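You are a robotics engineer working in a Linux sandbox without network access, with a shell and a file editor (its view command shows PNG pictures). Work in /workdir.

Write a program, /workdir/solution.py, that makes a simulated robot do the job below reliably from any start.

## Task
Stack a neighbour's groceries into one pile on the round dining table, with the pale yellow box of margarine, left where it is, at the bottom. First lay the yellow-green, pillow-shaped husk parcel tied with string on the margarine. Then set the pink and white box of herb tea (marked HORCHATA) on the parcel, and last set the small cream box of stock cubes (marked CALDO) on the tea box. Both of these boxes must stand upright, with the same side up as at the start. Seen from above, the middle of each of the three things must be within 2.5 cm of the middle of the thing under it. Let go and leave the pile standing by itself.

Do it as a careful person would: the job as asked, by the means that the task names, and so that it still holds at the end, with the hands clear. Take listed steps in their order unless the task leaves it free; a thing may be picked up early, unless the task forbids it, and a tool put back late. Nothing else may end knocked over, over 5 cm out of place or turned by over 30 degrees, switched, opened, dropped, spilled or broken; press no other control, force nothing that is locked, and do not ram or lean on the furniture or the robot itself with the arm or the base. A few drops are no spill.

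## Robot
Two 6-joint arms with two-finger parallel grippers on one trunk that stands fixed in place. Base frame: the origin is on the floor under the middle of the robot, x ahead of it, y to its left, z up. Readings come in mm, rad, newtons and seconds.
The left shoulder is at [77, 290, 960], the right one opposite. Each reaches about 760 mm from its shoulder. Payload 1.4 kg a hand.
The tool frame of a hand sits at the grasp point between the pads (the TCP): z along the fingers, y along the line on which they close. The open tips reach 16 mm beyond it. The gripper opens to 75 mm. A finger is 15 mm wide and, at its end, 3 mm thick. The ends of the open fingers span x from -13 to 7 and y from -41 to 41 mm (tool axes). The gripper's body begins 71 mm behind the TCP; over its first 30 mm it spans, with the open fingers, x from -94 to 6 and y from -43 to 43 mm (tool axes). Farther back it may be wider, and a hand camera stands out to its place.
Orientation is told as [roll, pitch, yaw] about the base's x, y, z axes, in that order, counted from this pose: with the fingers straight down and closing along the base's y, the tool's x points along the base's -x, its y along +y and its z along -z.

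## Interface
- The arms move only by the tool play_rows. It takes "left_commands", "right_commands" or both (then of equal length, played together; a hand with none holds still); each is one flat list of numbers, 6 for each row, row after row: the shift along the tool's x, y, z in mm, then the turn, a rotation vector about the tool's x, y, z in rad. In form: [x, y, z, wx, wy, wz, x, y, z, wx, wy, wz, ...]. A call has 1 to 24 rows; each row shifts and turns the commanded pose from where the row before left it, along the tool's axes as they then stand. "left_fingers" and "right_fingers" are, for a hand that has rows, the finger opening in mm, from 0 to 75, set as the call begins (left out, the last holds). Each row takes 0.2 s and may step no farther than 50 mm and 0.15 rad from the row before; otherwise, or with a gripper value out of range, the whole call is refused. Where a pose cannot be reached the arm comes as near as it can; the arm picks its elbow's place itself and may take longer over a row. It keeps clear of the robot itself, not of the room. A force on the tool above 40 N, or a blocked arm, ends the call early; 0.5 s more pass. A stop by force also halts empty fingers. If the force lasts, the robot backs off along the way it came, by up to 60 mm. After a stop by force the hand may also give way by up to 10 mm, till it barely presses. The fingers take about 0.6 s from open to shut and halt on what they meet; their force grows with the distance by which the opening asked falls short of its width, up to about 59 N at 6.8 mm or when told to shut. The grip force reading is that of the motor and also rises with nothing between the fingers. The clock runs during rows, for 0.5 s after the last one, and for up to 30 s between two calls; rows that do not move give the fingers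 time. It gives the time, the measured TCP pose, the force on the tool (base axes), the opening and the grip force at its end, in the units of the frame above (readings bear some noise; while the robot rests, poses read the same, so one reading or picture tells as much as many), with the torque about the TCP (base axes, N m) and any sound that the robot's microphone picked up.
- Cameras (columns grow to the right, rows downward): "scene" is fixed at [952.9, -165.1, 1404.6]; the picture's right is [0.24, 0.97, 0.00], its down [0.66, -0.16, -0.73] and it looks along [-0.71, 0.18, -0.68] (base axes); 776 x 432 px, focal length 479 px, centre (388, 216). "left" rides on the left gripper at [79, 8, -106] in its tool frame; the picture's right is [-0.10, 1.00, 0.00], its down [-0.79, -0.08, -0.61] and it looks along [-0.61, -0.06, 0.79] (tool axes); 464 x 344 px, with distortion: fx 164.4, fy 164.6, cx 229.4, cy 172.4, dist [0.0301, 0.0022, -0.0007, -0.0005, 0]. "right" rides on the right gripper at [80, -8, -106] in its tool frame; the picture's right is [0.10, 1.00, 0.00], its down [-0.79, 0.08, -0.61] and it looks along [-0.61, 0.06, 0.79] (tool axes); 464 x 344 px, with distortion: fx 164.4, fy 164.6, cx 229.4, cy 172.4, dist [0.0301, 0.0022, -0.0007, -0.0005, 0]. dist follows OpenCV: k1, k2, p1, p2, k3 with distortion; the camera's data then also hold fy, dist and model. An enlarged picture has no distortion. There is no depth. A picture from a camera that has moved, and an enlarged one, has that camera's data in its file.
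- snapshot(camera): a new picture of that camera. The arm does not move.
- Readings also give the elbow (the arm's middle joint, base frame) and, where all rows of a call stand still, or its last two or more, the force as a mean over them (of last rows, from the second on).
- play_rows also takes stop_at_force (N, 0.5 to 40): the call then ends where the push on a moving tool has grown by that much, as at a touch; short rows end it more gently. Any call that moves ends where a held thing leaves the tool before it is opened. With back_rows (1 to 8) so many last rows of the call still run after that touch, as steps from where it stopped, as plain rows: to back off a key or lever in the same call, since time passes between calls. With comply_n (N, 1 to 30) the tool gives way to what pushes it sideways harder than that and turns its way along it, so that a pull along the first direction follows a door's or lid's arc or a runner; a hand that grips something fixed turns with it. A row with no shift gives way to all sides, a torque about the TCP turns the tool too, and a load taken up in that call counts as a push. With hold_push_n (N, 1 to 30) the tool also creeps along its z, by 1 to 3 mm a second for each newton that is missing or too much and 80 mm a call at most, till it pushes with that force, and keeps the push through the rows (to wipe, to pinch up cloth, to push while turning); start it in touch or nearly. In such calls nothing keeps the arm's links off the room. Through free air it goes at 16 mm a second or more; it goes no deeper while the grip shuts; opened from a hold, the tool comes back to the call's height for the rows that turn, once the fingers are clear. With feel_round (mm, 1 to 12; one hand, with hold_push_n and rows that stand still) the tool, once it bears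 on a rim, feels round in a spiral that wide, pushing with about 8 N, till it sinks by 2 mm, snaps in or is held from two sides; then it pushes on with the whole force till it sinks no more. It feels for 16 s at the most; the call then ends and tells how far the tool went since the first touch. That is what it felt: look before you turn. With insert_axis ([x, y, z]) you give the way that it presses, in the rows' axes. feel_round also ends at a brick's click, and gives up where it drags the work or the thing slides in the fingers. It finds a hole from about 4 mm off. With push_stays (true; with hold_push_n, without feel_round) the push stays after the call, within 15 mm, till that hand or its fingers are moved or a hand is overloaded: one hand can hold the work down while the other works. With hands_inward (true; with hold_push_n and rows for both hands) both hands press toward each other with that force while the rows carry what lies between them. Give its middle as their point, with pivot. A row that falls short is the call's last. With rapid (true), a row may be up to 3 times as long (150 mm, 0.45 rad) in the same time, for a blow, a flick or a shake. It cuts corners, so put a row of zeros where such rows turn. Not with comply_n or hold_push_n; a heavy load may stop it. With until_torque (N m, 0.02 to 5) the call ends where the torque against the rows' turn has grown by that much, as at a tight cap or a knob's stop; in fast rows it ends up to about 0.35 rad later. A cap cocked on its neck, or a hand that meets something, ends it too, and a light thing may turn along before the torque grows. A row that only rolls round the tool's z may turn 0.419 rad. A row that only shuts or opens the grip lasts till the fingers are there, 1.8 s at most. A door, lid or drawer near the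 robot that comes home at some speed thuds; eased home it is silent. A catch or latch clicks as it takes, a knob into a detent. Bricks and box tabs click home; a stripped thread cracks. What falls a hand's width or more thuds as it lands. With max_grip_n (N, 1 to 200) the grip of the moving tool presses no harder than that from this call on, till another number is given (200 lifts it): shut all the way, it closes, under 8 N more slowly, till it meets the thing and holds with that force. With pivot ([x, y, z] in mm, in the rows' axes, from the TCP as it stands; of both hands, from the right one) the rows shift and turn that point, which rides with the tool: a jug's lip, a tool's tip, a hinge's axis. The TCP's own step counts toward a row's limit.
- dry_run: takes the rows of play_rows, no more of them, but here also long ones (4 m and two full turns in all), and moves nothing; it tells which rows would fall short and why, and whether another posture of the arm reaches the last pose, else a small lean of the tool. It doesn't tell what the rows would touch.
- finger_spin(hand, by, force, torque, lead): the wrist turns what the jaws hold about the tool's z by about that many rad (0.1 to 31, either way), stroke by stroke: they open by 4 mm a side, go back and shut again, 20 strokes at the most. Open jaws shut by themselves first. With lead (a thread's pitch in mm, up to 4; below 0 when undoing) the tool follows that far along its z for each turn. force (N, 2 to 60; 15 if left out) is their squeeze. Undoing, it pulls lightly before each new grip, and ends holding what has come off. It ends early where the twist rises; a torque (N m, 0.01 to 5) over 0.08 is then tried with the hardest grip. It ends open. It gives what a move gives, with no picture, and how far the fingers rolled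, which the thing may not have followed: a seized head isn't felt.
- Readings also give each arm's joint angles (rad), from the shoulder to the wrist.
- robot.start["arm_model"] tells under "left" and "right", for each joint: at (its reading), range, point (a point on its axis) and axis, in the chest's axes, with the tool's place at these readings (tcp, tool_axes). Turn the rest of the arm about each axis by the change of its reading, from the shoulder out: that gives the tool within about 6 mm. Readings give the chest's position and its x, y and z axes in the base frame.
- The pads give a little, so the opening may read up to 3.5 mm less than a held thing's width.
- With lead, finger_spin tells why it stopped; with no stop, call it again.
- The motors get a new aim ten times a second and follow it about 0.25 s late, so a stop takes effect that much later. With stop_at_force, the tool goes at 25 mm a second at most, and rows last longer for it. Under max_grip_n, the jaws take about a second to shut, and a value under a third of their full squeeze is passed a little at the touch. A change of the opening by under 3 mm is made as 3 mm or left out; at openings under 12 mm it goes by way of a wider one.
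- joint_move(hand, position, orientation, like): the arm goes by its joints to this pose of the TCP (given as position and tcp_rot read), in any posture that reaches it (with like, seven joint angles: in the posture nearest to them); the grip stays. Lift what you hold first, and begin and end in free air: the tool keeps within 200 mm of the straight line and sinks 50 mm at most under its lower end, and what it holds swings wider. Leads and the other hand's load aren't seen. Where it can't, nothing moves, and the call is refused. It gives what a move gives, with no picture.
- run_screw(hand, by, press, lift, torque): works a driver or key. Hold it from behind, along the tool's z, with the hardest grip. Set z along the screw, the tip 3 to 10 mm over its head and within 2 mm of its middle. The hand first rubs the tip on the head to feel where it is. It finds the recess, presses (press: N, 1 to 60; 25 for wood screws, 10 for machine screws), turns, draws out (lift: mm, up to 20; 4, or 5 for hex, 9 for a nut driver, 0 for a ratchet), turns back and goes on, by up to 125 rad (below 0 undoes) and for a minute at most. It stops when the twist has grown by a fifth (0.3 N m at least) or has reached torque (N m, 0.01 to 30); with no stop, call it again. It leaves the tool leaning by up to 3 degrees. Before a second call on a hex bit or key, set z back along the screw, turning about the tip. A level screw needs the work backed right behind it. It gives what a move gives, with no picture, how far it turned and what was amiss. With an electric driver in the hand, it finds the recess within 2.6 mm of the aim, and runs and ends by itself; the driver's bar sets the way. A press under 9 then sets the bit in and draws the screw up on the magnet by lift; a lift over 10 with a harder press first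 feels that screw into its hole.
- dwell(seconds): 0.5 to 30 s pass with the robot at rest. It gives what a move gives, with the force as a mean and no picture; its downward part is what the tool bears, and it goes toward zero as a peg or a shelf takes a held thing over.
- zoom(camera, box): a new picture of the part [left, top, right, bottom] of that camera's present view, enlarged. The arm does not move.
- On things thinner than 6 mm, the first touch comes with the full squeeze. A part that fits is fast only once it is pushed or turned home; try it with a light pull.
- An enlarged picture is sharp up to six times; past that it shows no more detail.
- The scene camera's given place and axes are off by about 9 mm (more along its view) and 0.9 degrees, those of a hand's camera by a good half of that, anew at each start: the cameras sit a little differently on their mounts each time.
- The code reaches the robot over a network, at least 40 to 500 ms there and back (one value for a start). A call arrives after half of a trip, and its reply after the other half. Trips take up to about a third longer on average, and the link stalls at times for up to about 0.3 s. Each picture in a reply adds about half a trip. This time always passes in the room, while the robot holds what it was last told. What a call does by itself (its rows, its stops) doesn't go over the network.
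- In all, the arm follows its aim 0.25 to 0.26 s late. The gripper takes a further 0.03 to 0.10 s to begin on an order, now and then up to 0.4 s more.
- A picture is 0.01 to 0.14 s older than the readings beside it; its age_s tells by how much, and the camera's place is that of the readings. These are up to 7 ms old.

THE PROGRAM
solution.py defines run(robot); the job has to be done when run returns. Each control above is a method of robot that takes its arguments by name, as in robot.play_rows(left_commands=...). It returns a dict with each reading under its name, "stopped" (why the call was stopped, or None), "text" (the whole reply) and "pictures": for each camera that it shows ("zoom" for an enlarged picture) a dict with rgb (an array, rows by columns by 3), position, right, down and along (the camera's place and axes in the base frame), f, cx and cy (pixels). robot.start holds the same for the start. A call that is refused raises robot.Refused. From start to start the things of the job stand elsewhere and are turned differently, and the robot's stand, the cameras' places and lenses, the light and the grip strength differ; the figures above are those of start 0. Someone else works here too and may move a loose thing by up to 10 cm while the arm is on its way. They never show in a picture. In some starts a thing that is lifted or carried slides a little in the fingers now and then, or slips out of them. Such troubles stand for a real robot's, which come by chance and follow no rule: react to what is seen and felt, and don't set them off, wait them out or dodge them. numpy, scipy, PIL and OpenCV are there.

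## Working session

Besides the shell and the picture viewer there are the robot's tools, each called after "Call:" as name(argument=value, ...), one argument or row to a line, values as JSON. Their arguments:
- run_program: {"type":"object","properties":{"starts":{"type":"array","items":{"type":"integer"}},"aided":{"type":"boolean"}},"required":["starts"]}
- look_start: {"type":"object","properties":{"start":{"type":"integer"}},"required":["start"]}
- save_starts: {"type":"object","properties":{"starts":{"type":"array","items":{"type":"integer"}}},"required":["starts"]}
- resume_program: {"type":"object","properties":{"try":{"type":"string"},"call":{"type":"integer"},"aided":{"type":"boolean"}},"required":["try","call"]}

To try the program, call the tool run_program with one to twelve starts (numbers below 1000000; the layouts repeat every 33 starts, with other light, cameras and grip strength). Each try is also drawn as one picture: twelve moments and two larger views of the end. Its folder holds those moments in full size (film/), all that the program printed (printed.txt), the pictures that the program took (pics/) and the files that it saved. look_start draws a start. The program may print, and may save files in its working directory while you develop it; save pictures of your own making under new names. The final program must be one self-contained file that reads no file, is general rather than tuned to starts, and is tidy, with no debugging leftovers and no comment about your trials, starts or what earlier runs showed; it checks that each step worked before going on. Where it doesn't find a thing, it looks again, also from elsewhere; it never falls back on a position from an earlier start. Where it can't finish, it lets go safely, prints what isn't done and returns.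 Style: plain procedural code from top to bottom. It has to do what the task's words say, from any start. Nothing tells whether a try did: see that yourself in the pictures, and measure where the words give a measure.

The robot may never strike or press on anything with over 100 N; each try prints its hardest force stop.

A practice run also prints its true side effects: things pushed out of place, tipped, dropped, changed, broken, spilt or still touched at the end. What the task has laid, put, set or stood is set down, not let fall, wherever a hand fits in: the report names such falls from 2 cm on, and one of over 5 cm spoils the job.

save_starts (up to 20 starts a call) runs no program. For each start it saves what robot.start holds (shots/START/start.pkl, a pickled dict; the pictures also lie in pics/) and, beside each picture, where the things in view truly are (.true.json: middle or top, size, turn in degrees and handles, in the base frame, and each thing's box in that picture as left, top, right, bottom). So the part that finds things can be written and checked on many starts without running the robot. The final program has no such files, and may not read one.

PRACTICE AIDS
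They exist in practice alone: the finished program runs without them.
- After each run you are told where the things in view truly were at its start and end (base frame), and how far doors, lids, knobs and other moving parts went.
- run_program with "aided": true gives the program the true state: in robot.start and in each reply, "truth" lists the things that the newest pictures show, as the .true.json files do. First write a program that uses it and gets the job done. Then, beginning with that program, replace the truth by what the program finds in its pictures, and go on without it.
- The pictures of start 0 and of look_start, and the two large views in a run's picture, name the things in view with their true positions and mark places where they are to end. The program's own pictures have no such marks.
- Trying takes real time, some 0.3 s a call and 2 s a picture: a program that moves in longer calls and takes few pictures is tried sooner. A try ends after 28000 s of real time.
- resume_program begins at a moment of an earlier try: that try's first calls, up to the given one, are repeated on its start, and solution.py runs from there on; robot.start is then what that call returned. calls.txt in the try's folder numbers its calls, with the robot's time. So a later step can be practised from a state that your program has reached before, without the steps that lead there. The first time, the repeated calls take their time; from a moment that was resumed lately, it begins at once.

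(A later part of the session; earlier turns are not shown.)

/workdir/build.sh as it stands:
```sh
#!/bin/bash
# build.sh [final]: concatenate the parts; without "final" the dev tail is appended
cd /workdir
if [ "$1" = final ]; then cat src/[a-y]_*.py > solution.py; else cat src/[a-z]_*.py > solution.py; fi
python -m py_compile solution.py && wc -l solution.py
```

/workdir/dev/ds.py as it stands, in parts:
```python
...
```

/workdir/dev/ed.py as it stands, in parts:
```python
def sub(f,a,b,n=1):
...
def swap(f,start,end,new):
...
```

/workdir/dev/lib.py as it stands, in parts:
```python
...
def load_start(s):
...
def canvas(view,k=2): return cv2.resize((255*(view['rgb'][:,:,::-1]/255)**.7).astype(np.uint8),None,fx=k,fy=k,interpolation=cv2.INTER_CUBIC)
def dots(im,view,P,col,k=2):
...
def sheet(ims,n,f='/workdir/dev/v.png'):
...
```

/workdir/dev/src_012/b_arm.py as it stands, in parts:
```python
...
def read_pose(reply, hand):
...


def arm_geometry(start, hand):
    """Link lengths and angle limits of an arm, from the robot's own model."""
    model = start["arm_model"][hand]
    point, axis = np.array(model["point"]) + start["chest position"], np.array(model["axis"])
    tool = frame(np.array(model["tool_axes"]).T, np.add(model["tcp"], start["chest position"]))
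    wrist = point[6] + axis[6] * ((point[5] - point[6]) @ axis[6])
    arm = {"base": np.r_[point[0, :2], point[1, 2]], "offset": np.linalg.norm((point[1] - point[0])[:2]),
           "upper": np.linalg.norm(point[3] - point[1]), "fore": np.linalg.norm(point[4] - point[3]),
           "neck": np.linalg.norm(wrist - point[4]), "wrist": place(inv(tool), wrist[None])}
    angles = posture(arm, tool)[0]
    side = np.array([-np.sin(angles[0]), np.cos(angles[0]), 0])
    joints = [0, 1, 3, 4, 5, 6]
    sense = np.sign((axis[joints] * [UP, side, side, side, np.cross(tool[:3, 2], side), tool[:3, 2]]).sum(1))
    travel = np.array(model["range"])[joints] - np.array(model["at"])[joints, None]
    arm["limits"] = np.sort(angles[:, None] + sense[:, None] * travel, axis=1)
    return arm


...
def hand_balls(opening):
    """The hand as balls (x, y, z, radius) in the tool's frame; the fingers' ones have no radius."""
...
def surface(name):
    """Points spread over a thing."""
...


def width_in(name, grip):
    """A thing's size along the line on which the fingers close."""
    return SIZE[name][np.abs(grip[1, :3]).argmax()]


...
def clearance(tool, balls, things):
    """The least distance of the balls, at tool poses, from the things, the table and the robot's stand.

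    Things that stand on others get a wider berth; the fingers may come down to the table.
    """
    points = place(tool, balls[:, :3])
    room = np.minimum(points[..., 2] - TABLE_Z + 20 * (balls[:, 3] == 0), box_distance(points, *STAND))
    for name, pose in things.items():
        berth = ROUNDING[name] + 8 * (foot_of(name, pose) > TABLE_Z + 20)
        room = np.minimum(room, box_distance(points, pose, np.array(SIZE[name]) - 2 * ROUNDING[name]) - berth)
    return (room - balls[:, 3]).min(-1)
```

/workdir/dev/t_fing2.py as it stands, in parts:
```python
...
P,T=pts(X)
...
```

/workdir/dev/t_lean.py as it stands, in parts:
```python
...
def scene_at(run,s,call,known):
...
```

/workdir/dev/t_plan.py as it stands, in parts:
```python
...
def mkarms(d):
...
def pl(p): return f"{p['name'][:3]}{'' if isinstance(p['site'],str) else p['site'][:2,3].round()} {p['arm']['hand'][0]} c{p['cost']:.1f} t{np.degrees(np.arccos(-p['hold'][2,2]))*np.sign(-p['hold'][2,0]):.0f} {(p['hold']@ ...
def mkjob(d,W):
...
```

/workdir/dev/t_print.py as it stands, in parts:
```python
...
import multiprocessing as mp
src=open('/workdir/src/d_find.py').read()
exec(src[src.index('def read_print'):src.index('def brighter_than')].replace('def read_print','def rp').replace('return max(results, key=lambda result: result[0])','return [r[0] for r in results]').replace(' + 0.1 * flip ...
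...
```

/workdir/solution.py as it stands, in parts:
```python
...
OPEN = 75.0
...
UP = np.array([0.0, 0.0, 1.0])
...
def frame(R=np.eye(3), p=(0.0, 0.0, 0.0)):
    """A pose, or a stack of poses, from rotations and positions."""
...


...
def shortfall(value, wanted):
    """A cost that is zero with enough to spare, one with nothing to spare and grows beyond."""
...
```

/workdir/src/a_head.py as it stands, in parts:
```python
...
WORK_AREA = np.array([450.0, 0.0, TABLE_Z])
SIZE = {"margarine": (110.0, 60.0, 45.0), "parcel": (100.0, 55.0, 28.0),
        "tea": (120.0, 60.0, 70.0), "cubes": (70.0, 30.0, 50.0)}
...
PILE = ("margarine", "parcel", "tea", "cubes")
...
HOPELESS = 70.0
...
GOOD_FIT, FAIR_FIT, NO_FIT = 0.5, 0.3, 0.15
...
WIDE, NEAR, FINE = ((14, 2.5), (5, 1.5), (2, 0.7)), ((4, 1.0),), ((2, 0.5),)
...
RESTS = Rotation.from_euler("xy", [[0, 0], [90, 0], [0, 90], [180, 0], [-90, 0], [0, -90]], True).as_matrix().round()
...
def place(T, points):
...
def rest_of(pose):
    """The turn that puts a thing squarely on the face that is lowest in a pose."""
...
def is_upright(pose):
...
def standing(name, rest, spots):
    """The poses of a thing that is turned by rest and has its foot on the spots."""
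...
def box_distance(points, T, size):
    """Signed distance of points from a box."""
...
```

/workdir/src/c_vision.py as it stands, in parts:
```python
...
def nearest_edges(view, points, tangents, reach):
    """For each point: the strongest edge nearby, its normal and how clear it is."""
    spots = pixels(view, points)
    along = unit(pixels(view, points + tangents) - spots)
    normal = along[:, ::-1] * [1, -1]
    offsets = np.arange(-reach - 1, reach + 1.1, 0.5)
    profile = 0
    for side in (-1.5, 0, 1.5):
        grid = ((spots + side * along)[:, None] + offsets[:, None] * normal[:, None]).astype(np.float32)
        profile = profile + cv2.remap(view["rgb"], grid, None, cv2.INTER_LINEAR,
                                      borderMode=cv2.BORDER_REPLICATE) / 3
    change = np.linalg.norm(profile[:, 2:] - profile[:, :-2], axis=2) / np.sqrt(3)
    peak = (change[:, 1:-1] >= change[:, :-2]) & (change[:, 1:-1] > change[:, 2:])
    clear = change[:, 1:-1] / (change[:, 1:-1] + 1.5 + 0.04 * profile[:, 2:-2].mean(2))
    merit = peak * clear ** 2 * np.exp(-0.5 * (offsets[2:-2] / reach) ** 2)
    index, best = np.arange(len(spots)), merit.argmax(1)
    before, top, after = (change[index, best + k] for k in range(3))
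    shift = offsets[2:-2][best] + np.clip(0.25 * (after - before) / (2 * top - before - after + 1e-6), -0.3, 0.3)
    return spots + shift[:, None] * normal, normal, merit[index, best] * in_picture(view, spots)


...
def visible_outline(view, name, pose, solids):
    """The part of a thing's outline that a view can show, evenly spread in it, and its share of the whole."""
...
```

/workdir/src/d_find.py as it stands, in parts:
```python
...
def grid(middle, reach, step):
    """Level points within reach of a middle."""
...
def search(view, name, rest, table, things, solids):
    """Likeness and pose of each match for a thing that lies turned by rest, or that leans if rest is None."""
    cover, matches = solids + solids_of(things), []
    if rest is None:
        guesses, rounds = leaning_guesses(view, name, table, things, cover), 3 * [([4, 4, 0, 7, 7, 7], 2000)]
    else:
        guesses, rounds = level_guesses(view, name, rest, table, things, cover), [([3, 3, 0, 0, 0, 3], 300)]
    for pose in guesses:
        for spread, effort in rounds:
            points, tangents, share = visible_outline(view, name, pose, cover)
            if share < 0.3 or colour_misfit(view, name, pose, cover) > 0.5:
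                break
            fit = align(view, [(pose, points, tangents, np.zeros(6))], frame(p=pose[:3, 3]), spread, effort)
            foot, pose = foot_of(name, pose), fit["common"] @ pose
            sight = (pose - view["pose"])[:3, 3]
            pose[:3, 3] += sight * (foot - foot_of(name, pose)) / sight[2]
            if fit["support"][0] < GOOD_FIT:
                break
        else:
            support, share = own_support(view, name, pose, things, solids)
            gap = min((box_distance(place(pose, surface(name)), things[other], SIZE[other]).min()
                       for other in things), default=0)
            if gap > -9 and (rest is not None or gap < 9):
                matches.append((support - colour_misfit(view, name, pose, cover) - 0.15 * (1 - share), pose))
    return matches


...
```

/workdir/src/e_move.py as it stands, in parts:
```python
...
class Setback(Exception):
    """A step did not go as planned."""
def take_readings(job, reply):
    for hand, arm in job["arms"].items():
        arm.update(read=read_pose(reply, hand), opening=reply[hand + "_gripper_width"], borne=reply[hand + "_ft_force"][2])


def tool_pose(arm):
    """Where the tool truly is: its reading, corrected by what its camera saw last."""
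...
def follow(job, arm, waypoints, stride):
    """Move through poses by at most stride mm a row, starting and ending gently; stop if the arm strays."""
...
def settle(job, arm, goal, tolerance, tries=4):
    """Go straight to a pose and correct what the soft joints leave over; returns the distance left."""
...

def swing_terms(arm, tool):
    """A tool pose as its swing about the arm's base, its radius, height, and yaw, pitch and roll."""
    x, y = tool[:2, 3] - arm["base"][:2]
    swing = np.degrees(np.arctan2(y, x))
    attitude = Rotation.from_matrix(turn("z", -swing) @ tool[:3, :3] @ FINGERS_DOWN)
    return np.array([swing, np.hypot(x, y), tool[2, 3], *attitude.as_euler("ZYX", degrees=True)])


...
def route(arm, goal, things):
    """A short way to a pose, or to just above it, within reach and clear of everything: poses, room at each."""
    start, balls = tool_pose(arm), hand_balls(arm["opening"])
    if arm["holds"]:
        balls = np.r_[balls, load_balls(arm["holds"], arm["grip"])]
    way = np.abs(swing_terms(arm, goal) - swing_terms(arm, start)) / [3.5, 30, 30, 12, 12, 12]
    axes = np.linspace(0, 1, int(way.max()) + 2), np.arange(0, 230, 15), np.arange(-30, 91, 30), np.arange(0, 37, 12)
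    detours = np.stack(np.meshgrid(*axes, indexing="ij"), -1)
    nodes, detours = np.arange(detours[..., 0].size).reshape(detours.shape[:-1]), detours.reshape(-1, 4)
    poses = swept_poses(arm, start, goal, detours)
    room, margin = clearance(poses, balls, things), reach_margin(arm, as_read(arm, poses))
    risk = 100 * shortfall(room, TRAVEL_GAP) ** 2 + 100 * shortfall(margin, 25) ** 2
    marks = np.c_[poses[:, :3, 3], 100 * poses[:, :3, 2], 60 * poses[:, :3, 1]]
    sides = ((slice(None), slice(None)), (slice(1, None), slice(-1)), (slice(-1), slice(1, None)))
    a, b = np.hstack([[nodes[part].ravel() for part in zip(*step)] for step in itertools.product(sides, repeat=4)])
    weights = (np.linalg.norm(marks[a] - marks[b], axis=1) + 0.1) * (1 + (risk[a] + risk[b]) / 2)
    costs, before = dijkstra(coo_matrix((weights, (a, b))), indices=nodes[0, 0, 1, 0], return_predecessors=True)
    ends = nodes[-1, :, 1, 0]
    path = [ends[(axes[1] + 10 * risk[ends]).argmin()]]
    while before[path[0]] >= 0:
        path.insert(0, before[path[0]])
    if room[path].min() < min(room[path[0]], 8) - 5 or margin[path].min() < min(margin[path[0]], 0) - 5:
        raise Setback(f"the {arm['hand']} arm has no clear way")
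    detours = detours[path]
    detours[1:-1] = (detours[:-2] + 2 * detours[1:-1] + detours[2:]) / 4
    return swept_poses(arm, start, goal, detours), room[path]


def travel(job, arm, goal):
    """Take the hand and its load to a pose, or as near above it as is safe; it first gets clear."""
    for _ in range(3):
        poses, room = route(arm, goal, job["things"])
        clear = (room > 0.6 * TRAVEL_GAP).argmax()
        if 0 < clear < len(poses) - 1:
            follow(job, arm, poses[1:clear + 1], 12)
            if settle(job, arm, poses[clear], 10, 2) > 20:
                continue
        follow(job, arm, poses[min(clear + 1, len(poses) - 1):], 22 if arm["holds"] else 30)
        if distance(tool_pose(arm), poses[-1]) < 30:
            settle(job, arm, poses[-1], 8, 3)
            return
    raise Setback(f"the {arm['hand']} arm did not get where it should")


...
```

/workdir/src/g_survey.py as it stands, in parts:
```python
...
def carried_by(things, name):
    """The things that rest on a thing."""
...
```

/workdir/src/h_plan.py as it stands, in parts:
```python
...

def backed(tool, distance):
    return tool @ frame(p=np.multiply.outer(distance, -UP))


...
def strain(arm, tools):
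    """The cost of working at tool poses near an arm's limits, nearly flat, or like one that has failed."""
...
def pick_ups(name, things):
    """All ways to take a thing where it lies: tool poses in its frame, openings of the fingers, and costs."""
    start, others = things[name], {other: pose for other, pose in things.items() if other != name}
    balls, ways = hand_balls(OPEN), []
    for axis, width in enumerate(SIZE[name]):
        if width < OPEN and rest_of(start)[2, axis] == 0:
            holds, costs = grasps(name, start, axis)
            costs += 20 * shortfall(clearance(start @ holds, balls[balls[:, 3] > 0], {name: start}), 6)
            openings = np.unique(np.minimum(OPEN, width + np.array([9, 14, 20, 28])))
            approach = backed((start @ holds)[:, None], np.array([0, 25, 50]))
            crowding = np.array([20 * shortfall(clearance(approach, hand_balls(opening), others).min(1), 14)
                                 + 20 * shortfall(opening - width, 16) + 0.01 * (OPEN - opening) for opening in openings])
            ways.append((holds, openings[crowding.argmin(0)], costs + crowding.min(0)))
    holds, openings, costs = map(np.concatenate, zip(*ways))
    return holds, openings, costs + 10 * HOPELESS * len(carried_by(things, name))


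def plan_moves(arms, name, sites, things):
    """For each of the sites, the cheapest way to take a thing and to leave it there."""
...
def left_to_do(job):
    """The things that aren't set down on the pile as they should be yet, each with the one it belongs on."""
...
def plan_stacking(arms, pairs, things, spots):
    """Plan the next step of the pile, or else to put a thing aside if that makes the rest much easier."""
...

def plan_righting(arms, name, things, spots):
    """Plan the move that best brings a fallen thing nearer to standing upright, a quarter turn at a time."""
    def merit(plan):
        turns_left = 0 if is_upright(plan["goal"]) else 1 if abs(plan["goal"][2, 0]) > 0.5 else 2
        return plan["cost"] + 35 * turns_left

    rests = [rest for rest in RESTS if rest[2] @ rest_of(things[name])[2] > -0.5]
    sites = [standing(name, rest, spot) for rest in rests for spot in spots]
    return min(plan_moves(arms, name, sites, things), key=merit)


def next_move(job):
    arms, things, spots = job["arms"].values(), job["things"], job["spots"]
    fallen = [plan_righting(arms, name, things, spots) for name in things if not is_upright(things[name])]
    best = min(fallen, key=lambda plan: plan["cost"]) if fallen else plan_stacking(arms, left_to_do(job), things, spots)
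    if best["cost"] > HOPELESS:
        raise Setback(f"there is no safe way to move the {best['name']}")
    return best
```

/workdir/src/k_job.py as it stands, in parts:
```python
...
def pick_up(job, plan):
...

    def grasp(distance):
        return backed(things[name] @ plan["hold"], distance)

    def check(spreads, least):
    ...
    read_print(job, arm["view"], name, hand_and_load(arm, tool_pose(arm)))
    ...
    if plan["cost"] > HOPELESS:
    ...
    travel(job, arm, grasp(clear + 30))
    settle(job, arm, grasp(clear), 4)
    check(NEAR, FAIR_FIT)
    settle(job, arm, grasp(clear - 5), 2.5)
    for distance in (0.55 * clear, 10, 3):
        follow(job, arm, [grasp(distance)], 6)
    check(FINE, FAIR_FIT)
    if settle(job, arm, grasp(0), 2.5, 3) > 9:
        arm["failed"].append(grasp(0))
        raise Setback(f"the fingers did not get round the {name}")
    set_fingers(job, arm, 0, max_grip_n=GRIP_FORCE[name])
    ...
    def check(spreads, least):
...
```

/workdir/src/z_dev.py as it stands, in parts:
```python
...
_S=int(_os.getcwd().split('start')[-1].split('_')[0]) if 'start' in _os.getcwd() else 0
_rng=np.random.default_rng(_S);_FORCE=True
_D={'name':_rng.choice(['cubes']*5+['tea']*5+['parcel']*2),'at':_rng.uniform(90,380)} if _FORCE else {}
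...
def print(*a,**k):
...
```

View /workdir/dev/v.png

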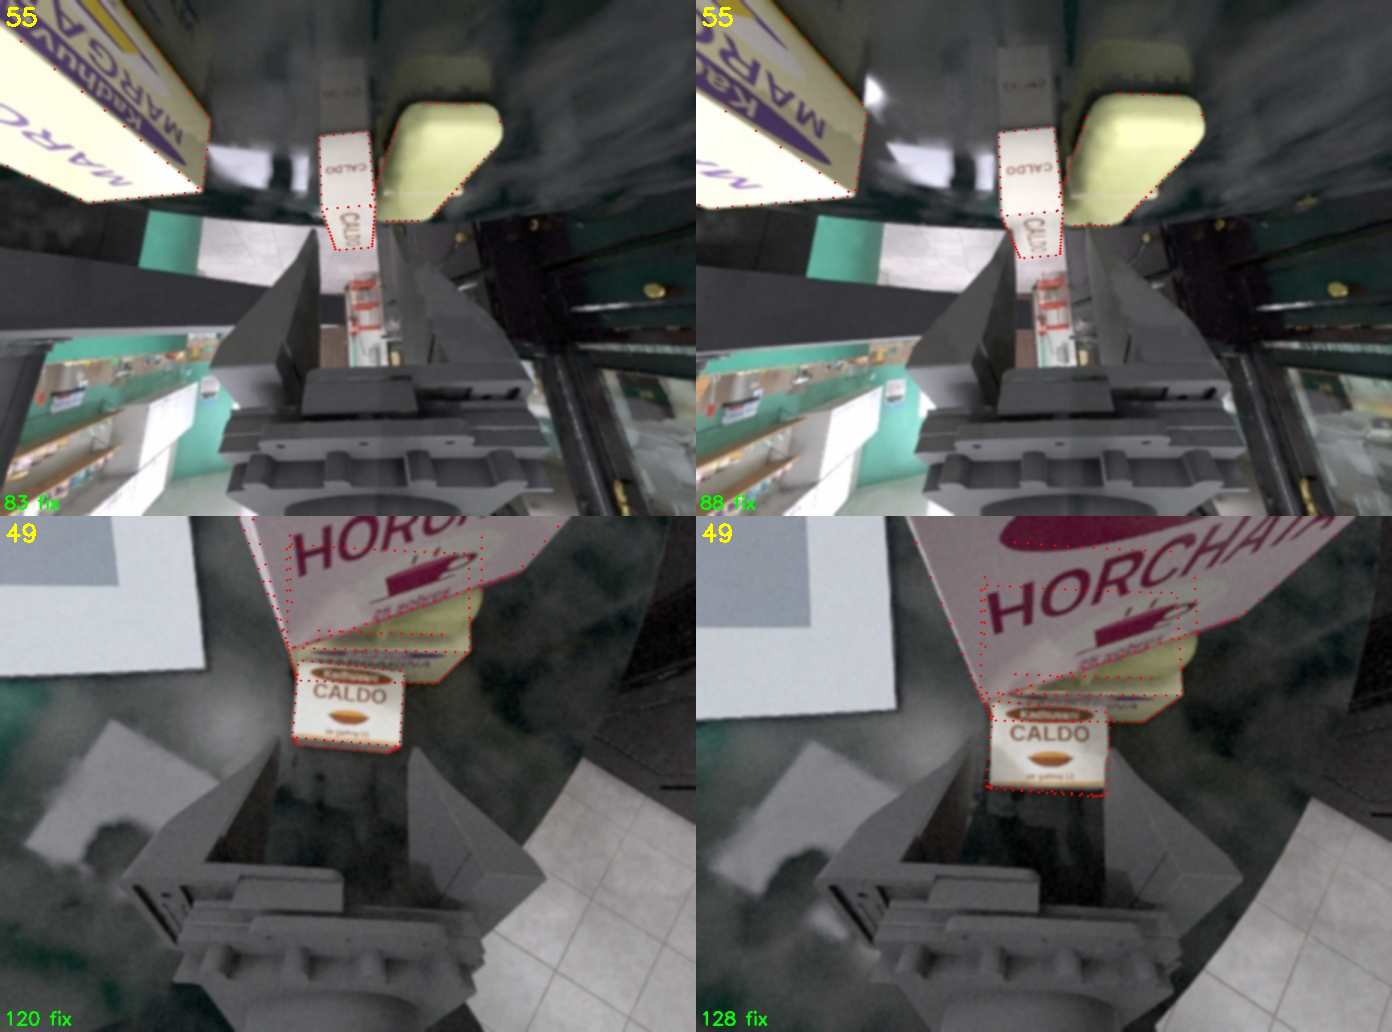

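```bash
cd /workdir && cat > dev/t_desc.py <<'E'
import re,glob,numpy as np
ok=[];bad=[]
def nums(s): return [float(x) for x in re.findall(r'-?\d+\.?\d*',s)]
for f in sorted(glob.glob('/workdir/runs/0[01][0-9]_start*/dev.txt')):
    if int(f.split('/')[3][:3])<9: continue
    L=[l for l in open(f) if 'truth' not in l and 'route' not in l];pick=None
    for i,l in enumerate(L):
        if '=== PICK' in l: pick=l
        if '=== SET' in l or 'SCENE' in l: pick=None
        if pick and re.search(r'FIX . 2 ',l) and all('follow' in x for x in L[i-3:i]):
            rows=[]
            for x in L[i-3:i]:
                m=re.search(r'err \[(.*?)\].* F \[(.*?)\]',x);rows.append((np.linalg.norm(nums(m[1])),nums(m[1])[2],nums(m[2])[2]))
            j=i+1
            while 'follow' in L[j] or 'FIX' in L[j] or 'extra' in L[j]: j+=1
            (bad if 'did not get round' in L[j] else ok).append((f.split('/')[3],l.split()[0],np.array(rows),j-i-1)) if ('did not get round' in L[j] or 'fingers' in L[j]) else None
A=np.array([r[2] for r in ok]);print(len(ok),len(bad))
np.set_printoptions(precision=1,suppress=True,linewidth=200)
for q in (50,90,98,100): print(q,np.percentile(A,q,axis=0).T.ravel())
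for r in ok:
    if r[2][1:,0].max()>9 or r[2][:,2].max()>4: print('ok ',r[0],r[1],r[2].T.ravel(),r[3])
for r in bad[:3]+bad[-5:]: print('BAD',r[0],r[1],r[2].T.ravel())
E
python dev/t_desc.py
```

```text
228 2
50 [ 2.2  1.5  1.3  0.5  0.2 -0.   1.1  1.3  1.3]
90 [5.8 3.5 3.6 3.8 1.7 1.5 2.1 2.1 2. ]
98 [8.7 6.1 4.9 8.4 5.6 3.1 2.6 2.5 2.5]
100 [17.7 14.8  5.3 16.8 14.4  4.4  3.4  3.6  3. ]
ok  010_start44 [58] [ 4.7 14.8  0.5  3.8 14.4  0.3 -1.   2.4  1.3] 3
ok  012_start47 [182] [1.2 9.4 3.5 1.1 8.7 3.3 0.4 1.2 1.8] 1
BAD 016_start49 [128] [11.2 16.5 19.2 10.4 16.1 18.6  1.4  6.3 11.8]
BAD 016_start55 [88] [ 9.8 16.6 21.4  9.7 15.9 19.9  0.8  5.5 10.1]
BAD 016_start49 [128] [11.2 16.5 19.2 10.4 16.1 18.6  1.4  6.3 11.8]
BAD 016_start55 [88] [ 9.8 16.6 21.4  9.7 15.9 19.9  0.8  5.5 10.1]
```

```bash
cd /workdir/dev && export OMP_NUM_THREADS=1 && cat > t_x.py <<'E'
from t_lean import *
from t_plan import mkarms,pl
v,th,sol,tr=scene_at(16,62,150,('margarine','parcel','cubes'))
M=sorted(search(v,'tea',None,grid(WORK_AREA,520,4),th,sol),key=lambda m:-m[0]);P=M[0][1];print(M[0][0]);print(np.round(P*[100,100,100,1]))
th['tea']=P;d,_=load_start(29);A=mkarms(d)
holds,op,costs=pick_ups('tea',th);print(len(holds),np.sort(costs)[:10],carried_by(th,'tea'))
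for h,a in A.items():
    t=costs+strain(a,P@holds);i=t.argmin();print(h,t[i],costs[i],np.round(100*(P@holds[i])[:3,:3]).T.ravel(),holds[i][:3,3])
    print(' room',clearance(P@holds[i],hand_balls(75),{k:w for k,w in th.items() if k!='tea'}))
pickle.dump(th,open('lean62.pkl','wb'))
im=canvas(v,1);dots(im,v,place(P,visible_outline(v,'tea',P,[])[0]),(0,0,255),1);sheet([im],1)
E
python t_x.py
```

```text
0.8848642893352172
[[ 87. -21. -44. 385.]
 [ 30. -49.  82.  39.]
 [-39. -85. -37. 821.]
 [  0.   0.   0.   1.]]
720 [64.1 64.6 66.  66.  67.7 69.9 70.7 73.9 76.9 77.1] []
left 78.2175003600045 78.2175003600045 [-85. -25.  46. -44.  82. -37. -28. -52. -81.] [34.5 -6.2  0. ]
 room -5.247931798716559
right 102.17319294910635 102.17319294910635 [-80. -54. -25. -44.  82. -37.  40. -19. -90.] [-41.4 -19.3   0. ]
 room -10.01317692229086
```

View /workdir/dev/v.png

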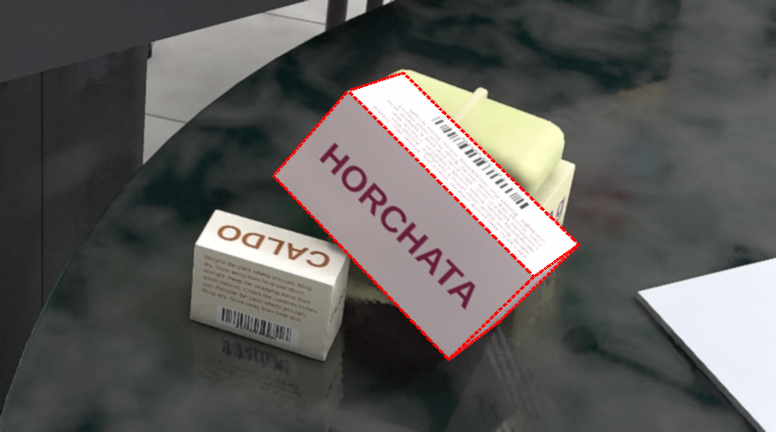

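```bash
cd /workdir/dev && cp -r ../src src_016 && cat ed.py && python - <<'E'
from ed import *
sub('k_job','''    settle(job, arm, grasp(clear), 4)
    check(NEAR, FAIR_FIT)
    settle(job, arm, grasp(clear - 5), 2.5)
    for distance in (0.55 * clear, 10, 3):
        follow(job, arm, [grasp(distance)], 6)
    check(FINE, FAIR_FIT)
    if settle(job, arm, grasp(0), 2.5, 3) > 9:
        arm["failed"].append(grasp(0))
''','''    for _ in range(3):
        settle(job, arm, grasp(clear), 4)
        check(NEAR, FAIR_FIT)
        settle(job, arm, grasp(clear - 5), 2.5)
        if feel_down(job, arm, [grasp(gap) for gap in (0.55 * clear, 10, 3)]):
            check(FINE, FAIR_FIT)
            if settle(job, arm, grasp(0), 2.5, 3) < 9:
                break
    else:
        arm["failed"].append(grasp(0))
''')
sub('k_job','''    def grasp(distance):
        return backed(things[name] @ plan["hold"], distance)
''','''    def grasp(gap):
        return backed(things[name] @ plan["hold"], gap)
''')
sub('e_move','''def swing_terms(arm, tool):''','''def feel_down(job, arm, poses):
    """Go slowly down through some poses; False as soon as the hand lands on something."""
    for pose in poses:
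        follow(job, arm, [pose], 6)
        if arm["borne"] > 4.5 and distance(tool_pose(arm), pose) > 9:
            return False
    return True


def swing_terms(arm, tool):''')
swap('h_plan','def plan_righting(','@@END@@','') if False else None
s=open('../src/h_plan.py').read()
i=s.index('def plan_righting(')
s=s[:i]+'''def plan_righting(arms, name, things, spots):
    """Plan the move that best brings a fallen thing nearer to standing upright, a quarter turn at a time."""
    def merit(plan):
        turns_left = 0 if is_upright(plan["goal"]) else 1 if abs(plan["goal"][2, 0]) > 0.5 else 2
        return plan["cost"] + 35 * turns_left

    rests = [rest for rest in RESTS if rest[2] @ rest_of(things[name])[2] > -0.5]
    sites = [standing(name, rest, spot) for rest in rests for spot in spots]
    return min(plan_moves(arms, name, sites, things), key=merit, default={"name": name, "cost": np.inf})


def plans_for_room(arms, name, things, spots):
    """Plans for putting aside the things that crowd a thing; the margarine stays."""
    plans = []
    for other in PILE[1:]:
        if other != name and gap_between(name, things[name], {other: things[other]}) < 40:
            plans += plan_moves(arms, other, [standing(other, rest_of(things[other]), spot) for spot in spots], things)
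    return plans


def next_move(job):
    """What to do next: right a fallen thing or go on with the pile, and make room if that can't be done."""
    arms, things, spots = job["arms"].values(), job["things"], job["spots"]
    plans = [plan_righting(arms, name, things, spots) for name in things if not is_upright(things[name])]
    plans = plans or [plan_stacking(arms, left_to_do(job), things, spots)]
    name = plans[0]["name"]
    if min(plan["cost"] for plan in plans) > HOPELESS:
        plans += plans_for_room(arms, name, things, spots)
    best = min(plans, key=lambda plan: plan["cost"])
    if best["cost"] > HOPELESS:
        raise Setback(f"there is no safe way to move the {name}")
    return best
'''
open('../src/h_plan.py','w').write(s)
sub('b_arm','''def width_in(name, grip):''','''def gap_between(name, pose, things):
    """How near a thing comes to the nearest of some others."""
    return min((box_distance(place(pose, surface(name)), things[other], SIZE[other]).min() for other in things), default=0)


def width_in(name, grip):''')
sub('d_find','''            gap = min((box_distance(place(pose, surface(name)), things[other], SIZE[other]).min()
                       for other in things), default=0)
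''','''            gap = gap_between(name, pose, things)
''')
E
export OMP_NUM_THREADS=1; cat > t_x.py <<'E'
from t_plan import *
th=pickle.load(open('lean62.pkl','rb'));d,W=load_start(29);job=mkjob(d,th)
job['spots']=[np.array([x,y,760.]) for x,y in [(446,-92),(356,253),(296,283),(371,313)]]
for p in plans_for_room(job['arms'].values(),'tea',th,job['spots']): print(pl(p))
print(pl(next_move(job)))
job['spots']=[]
try: next_move(job)
except Setback as e: print(e)
E
python t_x.py
```

```text
def sub(f,a,b,n=1):
    f='/workdir/src/'+f;s=open(f).read();assert s.count(a)>=1,(f,a);assert n!=1 or s.count(a)==1,(f,a,s.count(a));open(f,'w').write(s.replace(a,b))
def swap(f,start,end,new):
    f='/workdir/src/'+f;s=open(f).read();a=s.index(start);b=s.index(end,a+1) if end else len(s);open(f,'w').write(s[:a]+new+s[b:])Traceback (most recent call last):
  File "<stdin>", line 2, in <module>
  File "/workdir/dev/ed.py", line 2, in sub
    f='/workdir/src/'+f;s=open(f).read();assert s.count(a)>=1,(f,a);assert n!=1 or s.count(a)==1,(f,a,s.count(a));open(f,'w').write(s.replace(a,b))
                          ~~~~^^^
FileNotFoundError: [Errno 2] No such file or directory: '/workdir/src/k_job'
Traceback (most recent call last):
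  File "/workdir/dev/t_x.py", line 4, in <module>
    for p in plans_for_room(job['arms'].values(),'tea',th,job['spots']): print(pl(p))
             ^^^^^^^^^^^^^^
NameError: name 'plans_for_room' is not defined
```

```bash
cd /workdir/dev && python - <<'E'
from ed import *
sub('k_job.py','''    settle(job, arm, grasp(clear), 4)
    check(NEAR, FAIR_FIT)
    settle(job, arm, grasp(clear - 5), 2.5)
    for distance in (0.55 * clear, 10, 3):
        follow(job, arm, [grasp(distance)], 6)
    check(FINE, FAIR_FIT)
    if settle(job, arm, grasp(0), 2.5, 3) > 9:
        arm["failed"].append(grasp(0))
''','''    for _ in range(3):
        settle(job, arm, grasp(clear), 4)
        check(NEAR, FAIR_FIT)
        settle(job, arm, grasp(clear - 5), 2.5)
        if feel_down(job, arm, [grasp(gap) for gap in (0.55 * clear, 10, 3)]):
            check(FINE, FAIR_FIT)
            if settle(job, arm, grasp(0), 2.5, 3) < 9:
                break
    else:
        arm["failed"].append(grasp(0))
''')
sub('k_job.py','''    def grasp(distance):
        return backed(things[name] @ plan["hold"], distance)
''','''    def grasp(gap):
        return backed(things[name] @ plan["hold"], gap)
''')
sub('e_move.py','''def swing_terms(arm, tool):''','''def feel_down(job, arm, poses):
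    """Go slowly down through some poses; False as soon as the hand lands on something."""
    for pose in poses:
        follow(job, arm, [pose], 6)
        if arm["borne"] > 4.5 and distance(tool_pose(arm), pose) > 9:
            return False
    return True


def swing_terms(arm, tool):''')
swap('h_plan.py','def plan_righting(',None,'''def plan_righting(arms, name, things, spots):
    """Plan the move that best brings a fallen thing nearer to standing upright, a quarter turn at a time."""
    def merit(plan):
        turns_left = 0 if is_upright(plan["goal"]) else 1 if abs(plan["goal"][2, 0]) > 0.5 else 2
        return plan["cost"] + 35 * turns_left

    rests = [rest for rest in RESTS if rest[2] @ rest_of(things[name])[2] > -0.5]
    sites = [standing(name, rest, spot) for rest in rests for spot in spots]
    return min(plan_moves(arms, name, sites, things), key=merit, default={"name": name, "cost": np.inf})


def plans_for_room(arms, name, things, spots):
    """Plans for putting aside the things that crowd a thing; the margarine stays."""
    plans = []
    for other in PILE[1:]:
        if other != name and gap_between(name, things[name], {other: things[other]}) < 40:
            plans += plan_moves(arms, other, [standing(other, rest_of(things[other]), spot) for spot in spots], things)
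    return plans


def next_move(job):
    """What to do next: right a fallen thing or go on with the pile, and make room if that can't be done."""
    arms, things, spots = job["arms"].values(), job["things"], job["spots"]
    plans = [plan_righting(arms, name, things, spots) for name in things if not is_upright(things[name])]
    plans = plans or [plan_stacking(arms, left_to_do(job), things, spots)]
    name = plans[0]["name"]
    if min(plan["cost"] for plan in plans) > HOPELESS:
        plans += plans_for_room(arms, name, things, spots)
    best = min(plans, key=lambda plan: plan["cost"])
    if best["cost"] > HOPELESS:
        raise Setback(f"there is no safe way to move the {name}")
    return best
''')
sub('b_arm.py','''def width_in(name, grip):''','''def gap_between(name, pose, things):
    """How near a thing comes to the nearest of some others."""
    points = place(pose, surface(name))
    return min((box_distance(points, things[other], SIZE[other]).min() for other in things), default=0)


def width_in(name, grip):''')
sub('d_find.py','''            gap = min((box_distance(place(pose, surface(name)), things[other], SIZE[other]).min()
                       for other in things), default=0)
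''','''            gap = gap_between(name, pose, things)
''')
E
export OMP_NUM_THREADS=1; python t_x.py
```

```text
par[446. -92.] r c64.3 t40 [-15.   2.] o64
par[356. 253.] l c53.2 t-10 [30.  2.] o64
par[296. 283.] l c53.2 t-10 [30.  2.] o64
par[371. 313.] l c53.2 t-10 [30.  2.] o64
cub[446. -92.] l c5.3 t-25 [10. -3.] o58
cub[356. 253.] l c5.3 t-25 [10. -3.] o58
cub[296. 283.] l c5.3 t-25 [10. -3.] o58
cub[371. 313.] l c5.3 t-25 [10. -3.] o58
cub[356. 253.] l c5.3 t-25 [10. -3.] o58
there is no safe way to move the tea
```

```bash
cd /workdir && sed -i 's/_FORCE=True/_FORCE=False/' src/z_dev.py && ./build.sh final && awk 'length>120{print FILENAME": "FNR": "length}' src/[a-y]_*.py; python -m pyflakes solution.py 2>&1 | head; python - <<'E'
import ast,re
s=open('/workdir/solution.py').read();t=ast.parse(s)
names=[n.name for n in t.body if isinstance(n,(ast.FunctionDef,ast.ClassDef))]
for n in t.body:
    if isinstance(n,ast.Assign):
        for x in ast.walk(n.targets[0]):
            if isinstance(x,ast.Name): names.append(x.id)
    if isinstance(n,(ast.Import,ast.ImportFrom)): names+=[a.asname or a.name for a in n.names]
used=[x.id for x in ast.walk(t) if isinstance(x,ast.Name) and isinstance(x.ctx,ast.Load)]
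print('unused',[n for n in names if n not in used])
for f in ast.walk(t):
    if isinstance(f,ast.FunctionDef):
        loads={x.id for x in ast.walk(f) if isinstance(x,ast.Name) and isinstance(x.ctx,ast.Load)}
        st={x.id for x in ast.walk(f) if isinstance(x,ast.Name) and isinstance(x.ctx,ast.Store)}|{a.arg for a in f.args.args}
        if st-loads-{'_'}: print(f.name,'unused locals',st-loads-{'_'})
        if st&set(names): print(f.name,'shadows',st&set(names))
E
```

```text
1436 solution.py
src/e_move.py: 11: 123
src/h_plan.py: 75: 122
python3.13: No module named pyflakes
unused ['run']
arm_geometry shadows {'travel'}
nearest_edges shadows {'grid'}
route unused locals {'costs'}
backed shadows {'distance'}
```

```bash
cd /workdir/dev && python - <<'E'
from ed import *
sub('e_move.py','''        arm.update(read=read_pose(reply, hand), opening=reply[hand + "_gripper_width"], borne=reply[hand + "_ft_force"][2])
''','''        arm.update(read=read_pose(reply, hand), opening=reply[hand + "_gripper_width"],
                   borne=reply[hand + "_ft_force"][2])
''')
sub('h_plan.py','''            crowding = np.array([20 * shortfall(clearance(approach, hand_balls(opening), others).min(1), 14)
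                                 + 20 * shortfall(opening - width, 16) + 0.01 * (OPEN - opening) for opening in openings])
''','''            crowding = np.array([20 * shortfall(clearance(approach, hand_balls(opening), others).min(1), 14)
                                 + 20 * shortfall(opening - width, 16) + 0.01 * (OPEN - opening)
                                 for opening in openings])
''')
sub('b_arm.py','''    travel = np.array(model["range"])[joints] - np.array(model["at"])[joints, None]
    arm["limits"] = np.sort(angles[:, None] + sense[:, None] * travel, axis=1)''','''    leeway = np.array(model["range"])[joints] - np.array(model["at"])[joints, None]
    arm["limits"] = np.sort(angles[:, None] + sense[:, None] * leeway, axis=1)''')
sub('c_vision.py','''        grid = ((spots + side * along)[:, None] + offsets[:, None] * normal[:, None]).astype(np.float32)
        profile = profile + cv2.remap(view["rgb"], grid, None''','''        lines = ((spots + side * along)[:, None] + offsets[:, None] * normal[:, None]).astype(np.float32)
        profile = profile + cv2.remap(view["rgb"], lines, None''')
sub('e_move.py','''    costs, before = dijkstra(coo_matrix((weights, (a, b))), indices=nodes[0, 0, 1, 0], return_predecessors=True)''','''    _, before = dijkstra(coo_matrix((weights, (a, b))), indices=nodes[0, 0, 1, 0], return_predecessors=True)''')
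sub('h_plan.py','''def backed(tool, distance):
    return tool @ frame(p=np.multiply.outer(distance, -UP))''','''def backed(tool, gap):
    """A tool pose drawn back along the fingers."""
    return tool @ frame(p=np.multiply.outer(gap, -UP))''')
sub('b_arm.py','''    return (room - balls[:, 3]).min(-1)
''','''    return (room - balls[:, 3]).min(-1)
''')
E
cd /workdir; ./build.sh final; grep -n -B3 "^# -----" solution.py | grep -v "^--" | head -60; sed -n '/^def back_out/,$p' src/k_job.py | head -5
```

```text
1439 solution.py
52-RESTS = Rotation.from_euler("xy", [[0, 0], [90, 0], [0, 90], [180, 0], [-90, 0], [0, -90]], True).as_matrix().round()
53-
54-
55:# ---------------------------------------------------------------- poses and solids
156-    return result
157-
158-
159:# ---------------------------------------------------------------- the arm and the hand
277-        room = np.minimum(room, box_distance(points, pose, np.array(SIZE[name]) - 2 * ROUNDING[name]) - berth)
278-    return (room - balls[:, 3]).min(-1)
279-
280:# ---------------------------------------------------------------- pictures
361-    return spots + shift[:, None] * normal, normal, merit[index, best] * in_picture(view, spots)
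362-
363-
364:# ---------------------------------------------------------------- outlines and their fit
492-
493-
494-
495:# ---------------------------------------------------------------- finding things anywhere in a picture
659-    return max(best, key=lambda fit: fit[0])[1:]
660-
661-
662:# ---------------------------------------------------------------- moving
810-            travel(job, arm, goal)
811-
812-
813:# ---------------------------------------------------------------- the hand cameras
901-    return as_expected
902-
903-
904:# ---------------------------------------------------------------- the scene camera
1079-    return chosen
1080-
1081-
1082:# ---------------------------------------------------------------- planning
1247-    return best
1248-
1249-
1250:# ---------------------------------------------------------------- handling
1396-        job["doubt"] = dict.fromkeys(PILE, UNSURE)
1397-
1398-
1399:# ---------------------------------------------------------------- the job
def back_out(job, plan):
    """After a setback: put what the hand still holds back, or on a free spot, and draw the hand clear."""
    arm, name = plan["arm"], plan["name"]
    sites = [plan["origin"]] + [standing(name, rest_of(plan["origin"]), spot) for spot in job["spots"]]
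    for _ in range(min(3, len(sites))):
```

```bash
cd /workdir && python - <<'E'
import glob
for i,f in enumerate(sorted(glob.glob('src/[a-y]_*.py'))):
    s=open(f).read().strip('\n')+'\n'
    open(f,'w').write(('\n\n' if i else '')+s)
E
./build.sh final && grep -c "" solution.py && python - <<'E'
import re
s=open('/workdir/solution.py').read()
print(len(re.findall(r'\n{4,}',s)),len(re.findall(r'[^\n]\n\n(def |class |# ---)',s)))
E
./build.sh
```

```text
1439 solution.py
1439
0 10
1548 solution.py
```

Call:
run_program(
  starts=[66,67,68,69,70,71,72,74,75,76,77,78],
  aided=true,
)

```text
start 66: the program ran to its end; ended at 359 s after 176 calls; force stops 0; side effects: none; picture: runs/017_start66/film.png
truly, at the start (base frame, mm): humita in its husk middle [576.0, -172.0, 774.0], turned -45.0 degrees; box of margarine middle [516.0, -21.0, 782.0], turned -45.0 degrees; box of herb tea middle [412.0, 117.0, 795.0], turned -45.0 degrees; box of stock cubes middle [545.0, 38.0, 785.0], turned -45.0 degrees
truly, at the end (base frame, mm): humita in its husk middle [517.0, -18.0, 819.0], turned -125.0 degrees; box of margarine middle [516.0, -21.0, 782.0], turned -45.0 degrees; box of herb tea middle [517.0, -19.0, 868.0], turned -35.0 degrees; box of stock cubes middle [516.0, -20.0, 928.0], turned 145.0 degrees
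the hand's camera does not find the parcel where expected
The pile stands.

start 67: the program ran to its end; ended at 249 s after 126 calls; force stops 0; side effects: none; picture: runs/017_start67/film.png
truly, at the start (base frame, mm): humita in its husk middle [569.0, -190.0, 774.0], turned -45.0 degrees; box of margarine middle [447.0, -69.0, 782.0], turned -140.0 degrees; box of herb tea middle [272.0, 130.0, 795.0], turned -45.0 degrees; box of stock cubes middle [406.0, 42.0, 785.0], turned -45.0 degrees
truly, at the end (base frame, mm): humita in its husk middle [446.0, -72.0, 819.0], turned -50.0 degrees; box of margarine middle [447.0, -69.0, 782.0], turned -140.0 degrees; box of herb tea middle [446.0, -73.0, 868.0], turned -140.0 degrees; box of stock cubes middle [447.0, -74.0, 928.0], turned 40.0 degrees
The pile stands.

start 68: the program ran to its end; ended at 378 s after 162 calls; force stops 0; side effects: none; picture: runs/017_start68/film.png
truly, at the start (base frame, mm): humita in its husk middle [576.0, -218.0, 774.0], turned -45.0 degrees; box of margarine middle [589.0, -91.0, 782.0], turned -50.0 degrees; box of herb tea middle [363.0, 148.0, 795.0], turned -45.0 degrees; box of stock cubes middle [532.0, 17.0, 785.0], turned -45.0 degrees
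truly, at the end (base frame, mm): humita in its husk middle [587.0, -91.0, 819.0], turned -100.0 degrees; box of margarine middle [589.0, -91.0, 782.0], turned -50.0 degrees; box of herb tea middle [586.0, -92.0, 868.0], turned -31.0 degrees; box of stock cubes middle [584.0, -91.0, 928.0], turned 180.0 degrees
The pile stands.

start 69: the program ran to its end; ended at 275 s after 117 calls; force stops 0; side effects: none; picture: runs/017_start69/film.png
truly, at the start (base frame, mm): humita in its husk middle [558.0, -110.0, 774.0], turned -45.0 degrees; box of margarine middle [520.0, 18.0, 782.0], turned -35.0 degrees; box of herb tea middle [334.0, 216.0, 795.0], turned -45.0 degrees; box of stock cubes middle [457.0, 146.0, 785.0], turned -45.0 degrees
truly, at the end (base frame, mm): humita in its husk middle [520.0, 20.0, 819.0], turned -75.0 degrees; box of margarine middle [520.0, 18.0, 782.0], turned -35.0 degrees; box of herb tea middle [519.0, 19.0, 868.0], turned 5.0 degrees; box of stock cubes middle [516.0, 18.0, 928.0], turned 5.0 degrees
The pile stands.

start 70: the program ran to its end; ended at 250 s after 118 calls; force stops 0; side effects: none; picture: runs/017_start70/film.png
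truly, at the start (base frame, mm): humita in its husk middle [620.0, -56.0, 774.0], turned -45.0 degrees; box of margarine middle [497.0, 32.0, 782.0], turned 48.0 degrees; box of herb tea middle [300.0, 195.0, 795.0], turned -45.0 degrees; box of stock cubes middle [421.0, 178.0, 785.0], turned -45.0 degrees
truly, at the end (base frame, mm): humita in its husk middle [497.0, 33.0, 819.0], turned -41.0 degrees; box of margarine middle [497.0, 32.0, 782.0], turned 48.0 degrees; box of herb tea middle [499.0, 30.0, 868.0], turned 19.0 degrees; box of stock cubes middle [497.0, 29.0, 928.0], turned 8.0 degrees
The pile stands.

start 71: the program ran to its end; ended at 257 s after 121 calls; force stops 0; side effects: none; picture: runs/017_start71/film.png
truly, at the start (base frame, mm): humita in its husk middle [598.0, -296.0, 774.0], turned -45.0 degrees; box of margarine middle [501.0, -73.0, 782.0], turned 128.0 degrees; box of herb tea middle [331.0, 99.0, 795.0], turned -45.0 degrees; box of stock cubes middle [415.0, -4.0, 785.0], turned -45.0 degrees
truly, at the end (base frame, mm): humita in its husk middle [502.0, -71.0, 819.0], turned -122.0 degrees; box of margarine middle [501.0, -73.0, 782.0], turned 128.0 degrees; box of herb tea middle [497.0, -70.0, 868.0], turned 158.0 degrees; box of stock cubes middle [499.0, -71.0, 928.0], turned -22.0 degrees
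The pile stands.

start 72: the program ran to its end; ended at 239 s after 121 calls; force stops 0; side effects: none; picture: runs/017_start72/film.png
truly, at the start (base frame, mm): humita in its husk middle [600.0, -183.0, 774.0], turned -45.0 degrees; box of margarine middle [539.0, -3.0, 782.0], turned -114.0 degrees; box of herb tea middle [314.0, 246.0, 795.0], turned -45.0 degrees; box of stock cubes middle [477.0, 116.0, 785.0], turned -45.0 degrees
truly, at the end (base frame, mm): humita in its husk middle [540.0, -5.0, 819.0], turned -34.0 degrees; box of margarine middle [539.0, -3.0, 782.0], turned -114.0 degrees; box of herb tea middle [540.0, -9.0, 868.0], turned 6.0 degrees; box of stock cubes middle [542.0, -11.0, 928.0], turned -34.0 degrees
The pile stands.

start 74: the program ran to its end; ended at 299 s after 139 calls; force stops 0; side effects: none; picture: runs/017_start74/film.png
truly, at the start (base frame, mm): humita in its husk middle [537.0, -246.0, 774.0], turned -45.0 degrees; box of margarine middle [488.0, -89.0, 782.0], turned 27.0 degrees; box of herb tea middle [284.0, 83.0, 795.0], turned -45.0 degrees; box of stock cubes middle [434.0, -6.0, 785.0], turned -45.0 degrees
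truly, at the end (base frame, mm): humita in its husk middle [487.0, -89.0, 819.0], turned -63.0 degrees; box of margarine middle [488.0, -89.0, 782.0], turned 27.0 degrees; box of herb tea middle [487.0, -90.0, 868.0], turned -153.0 degrees; box of stock cubes middle [489.0, -90.0, 928.0], turned 27.0 degrees
the hand's camera does not find the parcel where expected
The pile stands.

start 75: the program ran to its end; ended at 271 s after 120 calls; force stops 0; side effects: none; picture: runs/017_start75/film.png
truly, at the start (base frame, mm): humita in its husk middle [461.0, -121.0, 774.0], turned -45.0 degrees; box of margarine middle [504.0, 12.0, 782.0], turned -71.0 degrees; box of herb tea middle [337.0, 213.0, 795.0], turned -45.0 degrees; box of stock cubes middle [421.0, 96.0, 785.0], turned -45.0 degrees
truly, at the end (base frame, mm): humita in its husk middle [507.0, 11.0, 819.0], turned -31.0 degrees; box of margarine middle [504.0, 12.0, 782.0], turned -71.0 degrees; box of herb tea middle [508.0, 13.0, 868.0], turned -81.0 degrees; box of stock cubes middle [506.0, 13.0, 928.0], turned -71.0 degrees
The pile stands.

start 76: the program ran to its end; ended at 334 s after 161 calls; force stops 0; side effects: none; picture: runs/017_start76/film.png
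truly, at the start (base frame, mm): humita in its husk middle [493.0, -153.0, 774.0], turned -45.0 degrees; box of margarine middle [443.0, 9.0, 782.0], turned -175.0 degrees; box of herb tea middle [247.0, 178.0, 795.0], turned -45.0 degrees; box of stock cubes middle [344.0, 175.0, 785.0], turned -45.0 degrees
truly, at the end (base frame, mm): humita in its husk middle [442.0, 10.0, 819.0], turned -85.0 degrees; box of margarine middle [443.0, 9.0, 782.0], turned -175.0 degrees; box of herb tea middle [441.0, 10.0, 868.0], turned -175.0 degrees; box of stock cubes middle [438.0, 9.0, 928.0], turned 6.0 degrees
the cubes slipped out of the fingers
the hand's camera does not find the cubes where expected
The pile stands.

start 77: the program ran to its end; ended at 257 s after 123 calls; force stops 0; side effects: none; picture: runs/017_start77/film.png
truly, at the start (base frame, mm): humita in its husk middle [636.0, -159.0, 774.0], turned -45.0 degrees; box of margarine middle [515.0, -21.0, 782.0], turned 48.0 degrees; box of herb tea middle [322.0, 122.0, 795.0], turned -45.0 degrees; box of stock cubes middle [459.0, 56.0, 785.0], turned -45.0 degrees
truly, at the end (base frame, mm): humita in its husk middle [518.0, -20.0, 819.0], turned -43.0 degrees; box of margarine middle [515.0, -21.0, 782.0], turned 48.0 degrees; box of herb tea middle [513.0, -22.0, 868.0], turned -153.0 degrees; box of stock cubes middle [513.0, -19.0, 928.0], turned -33.0 degrees
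The pile stands.

start 78: the program ran to its end; ended at 369 s after 171 calls; force stops 0; side effects: none; picture: runs/017_start78/film.png
truly, at the start (base frame, mm): humita in its husk middle [492.0, -200.0, 774.0], turned -45.0 degrees; box of margarine middle [408.0, 19.0, 782.0], turned -137.0 degrees; box of herb tea middle [340.0, 139.0, 795.0], turned -45.0 degrees; box of stock cubes middle [542.0, 8.0, 785.0], turned -45.0 degrees
truly, at the end (base frame, mm): humita in its husk middle [408.0, 22.0, 819.0], turned -46.0 degrees; box of margarine middle [408.0, 19.0, 782.0], turned -137.0 degrees; box of herb tea middle [404.0, 19.0, 868.0], turned 33.0 degrees; box of stock cubes middle [402.0, 20.0, 928.0], turned 13.0 degrees
the hand's camera does not find the parcel where expected
The pile stands.
```

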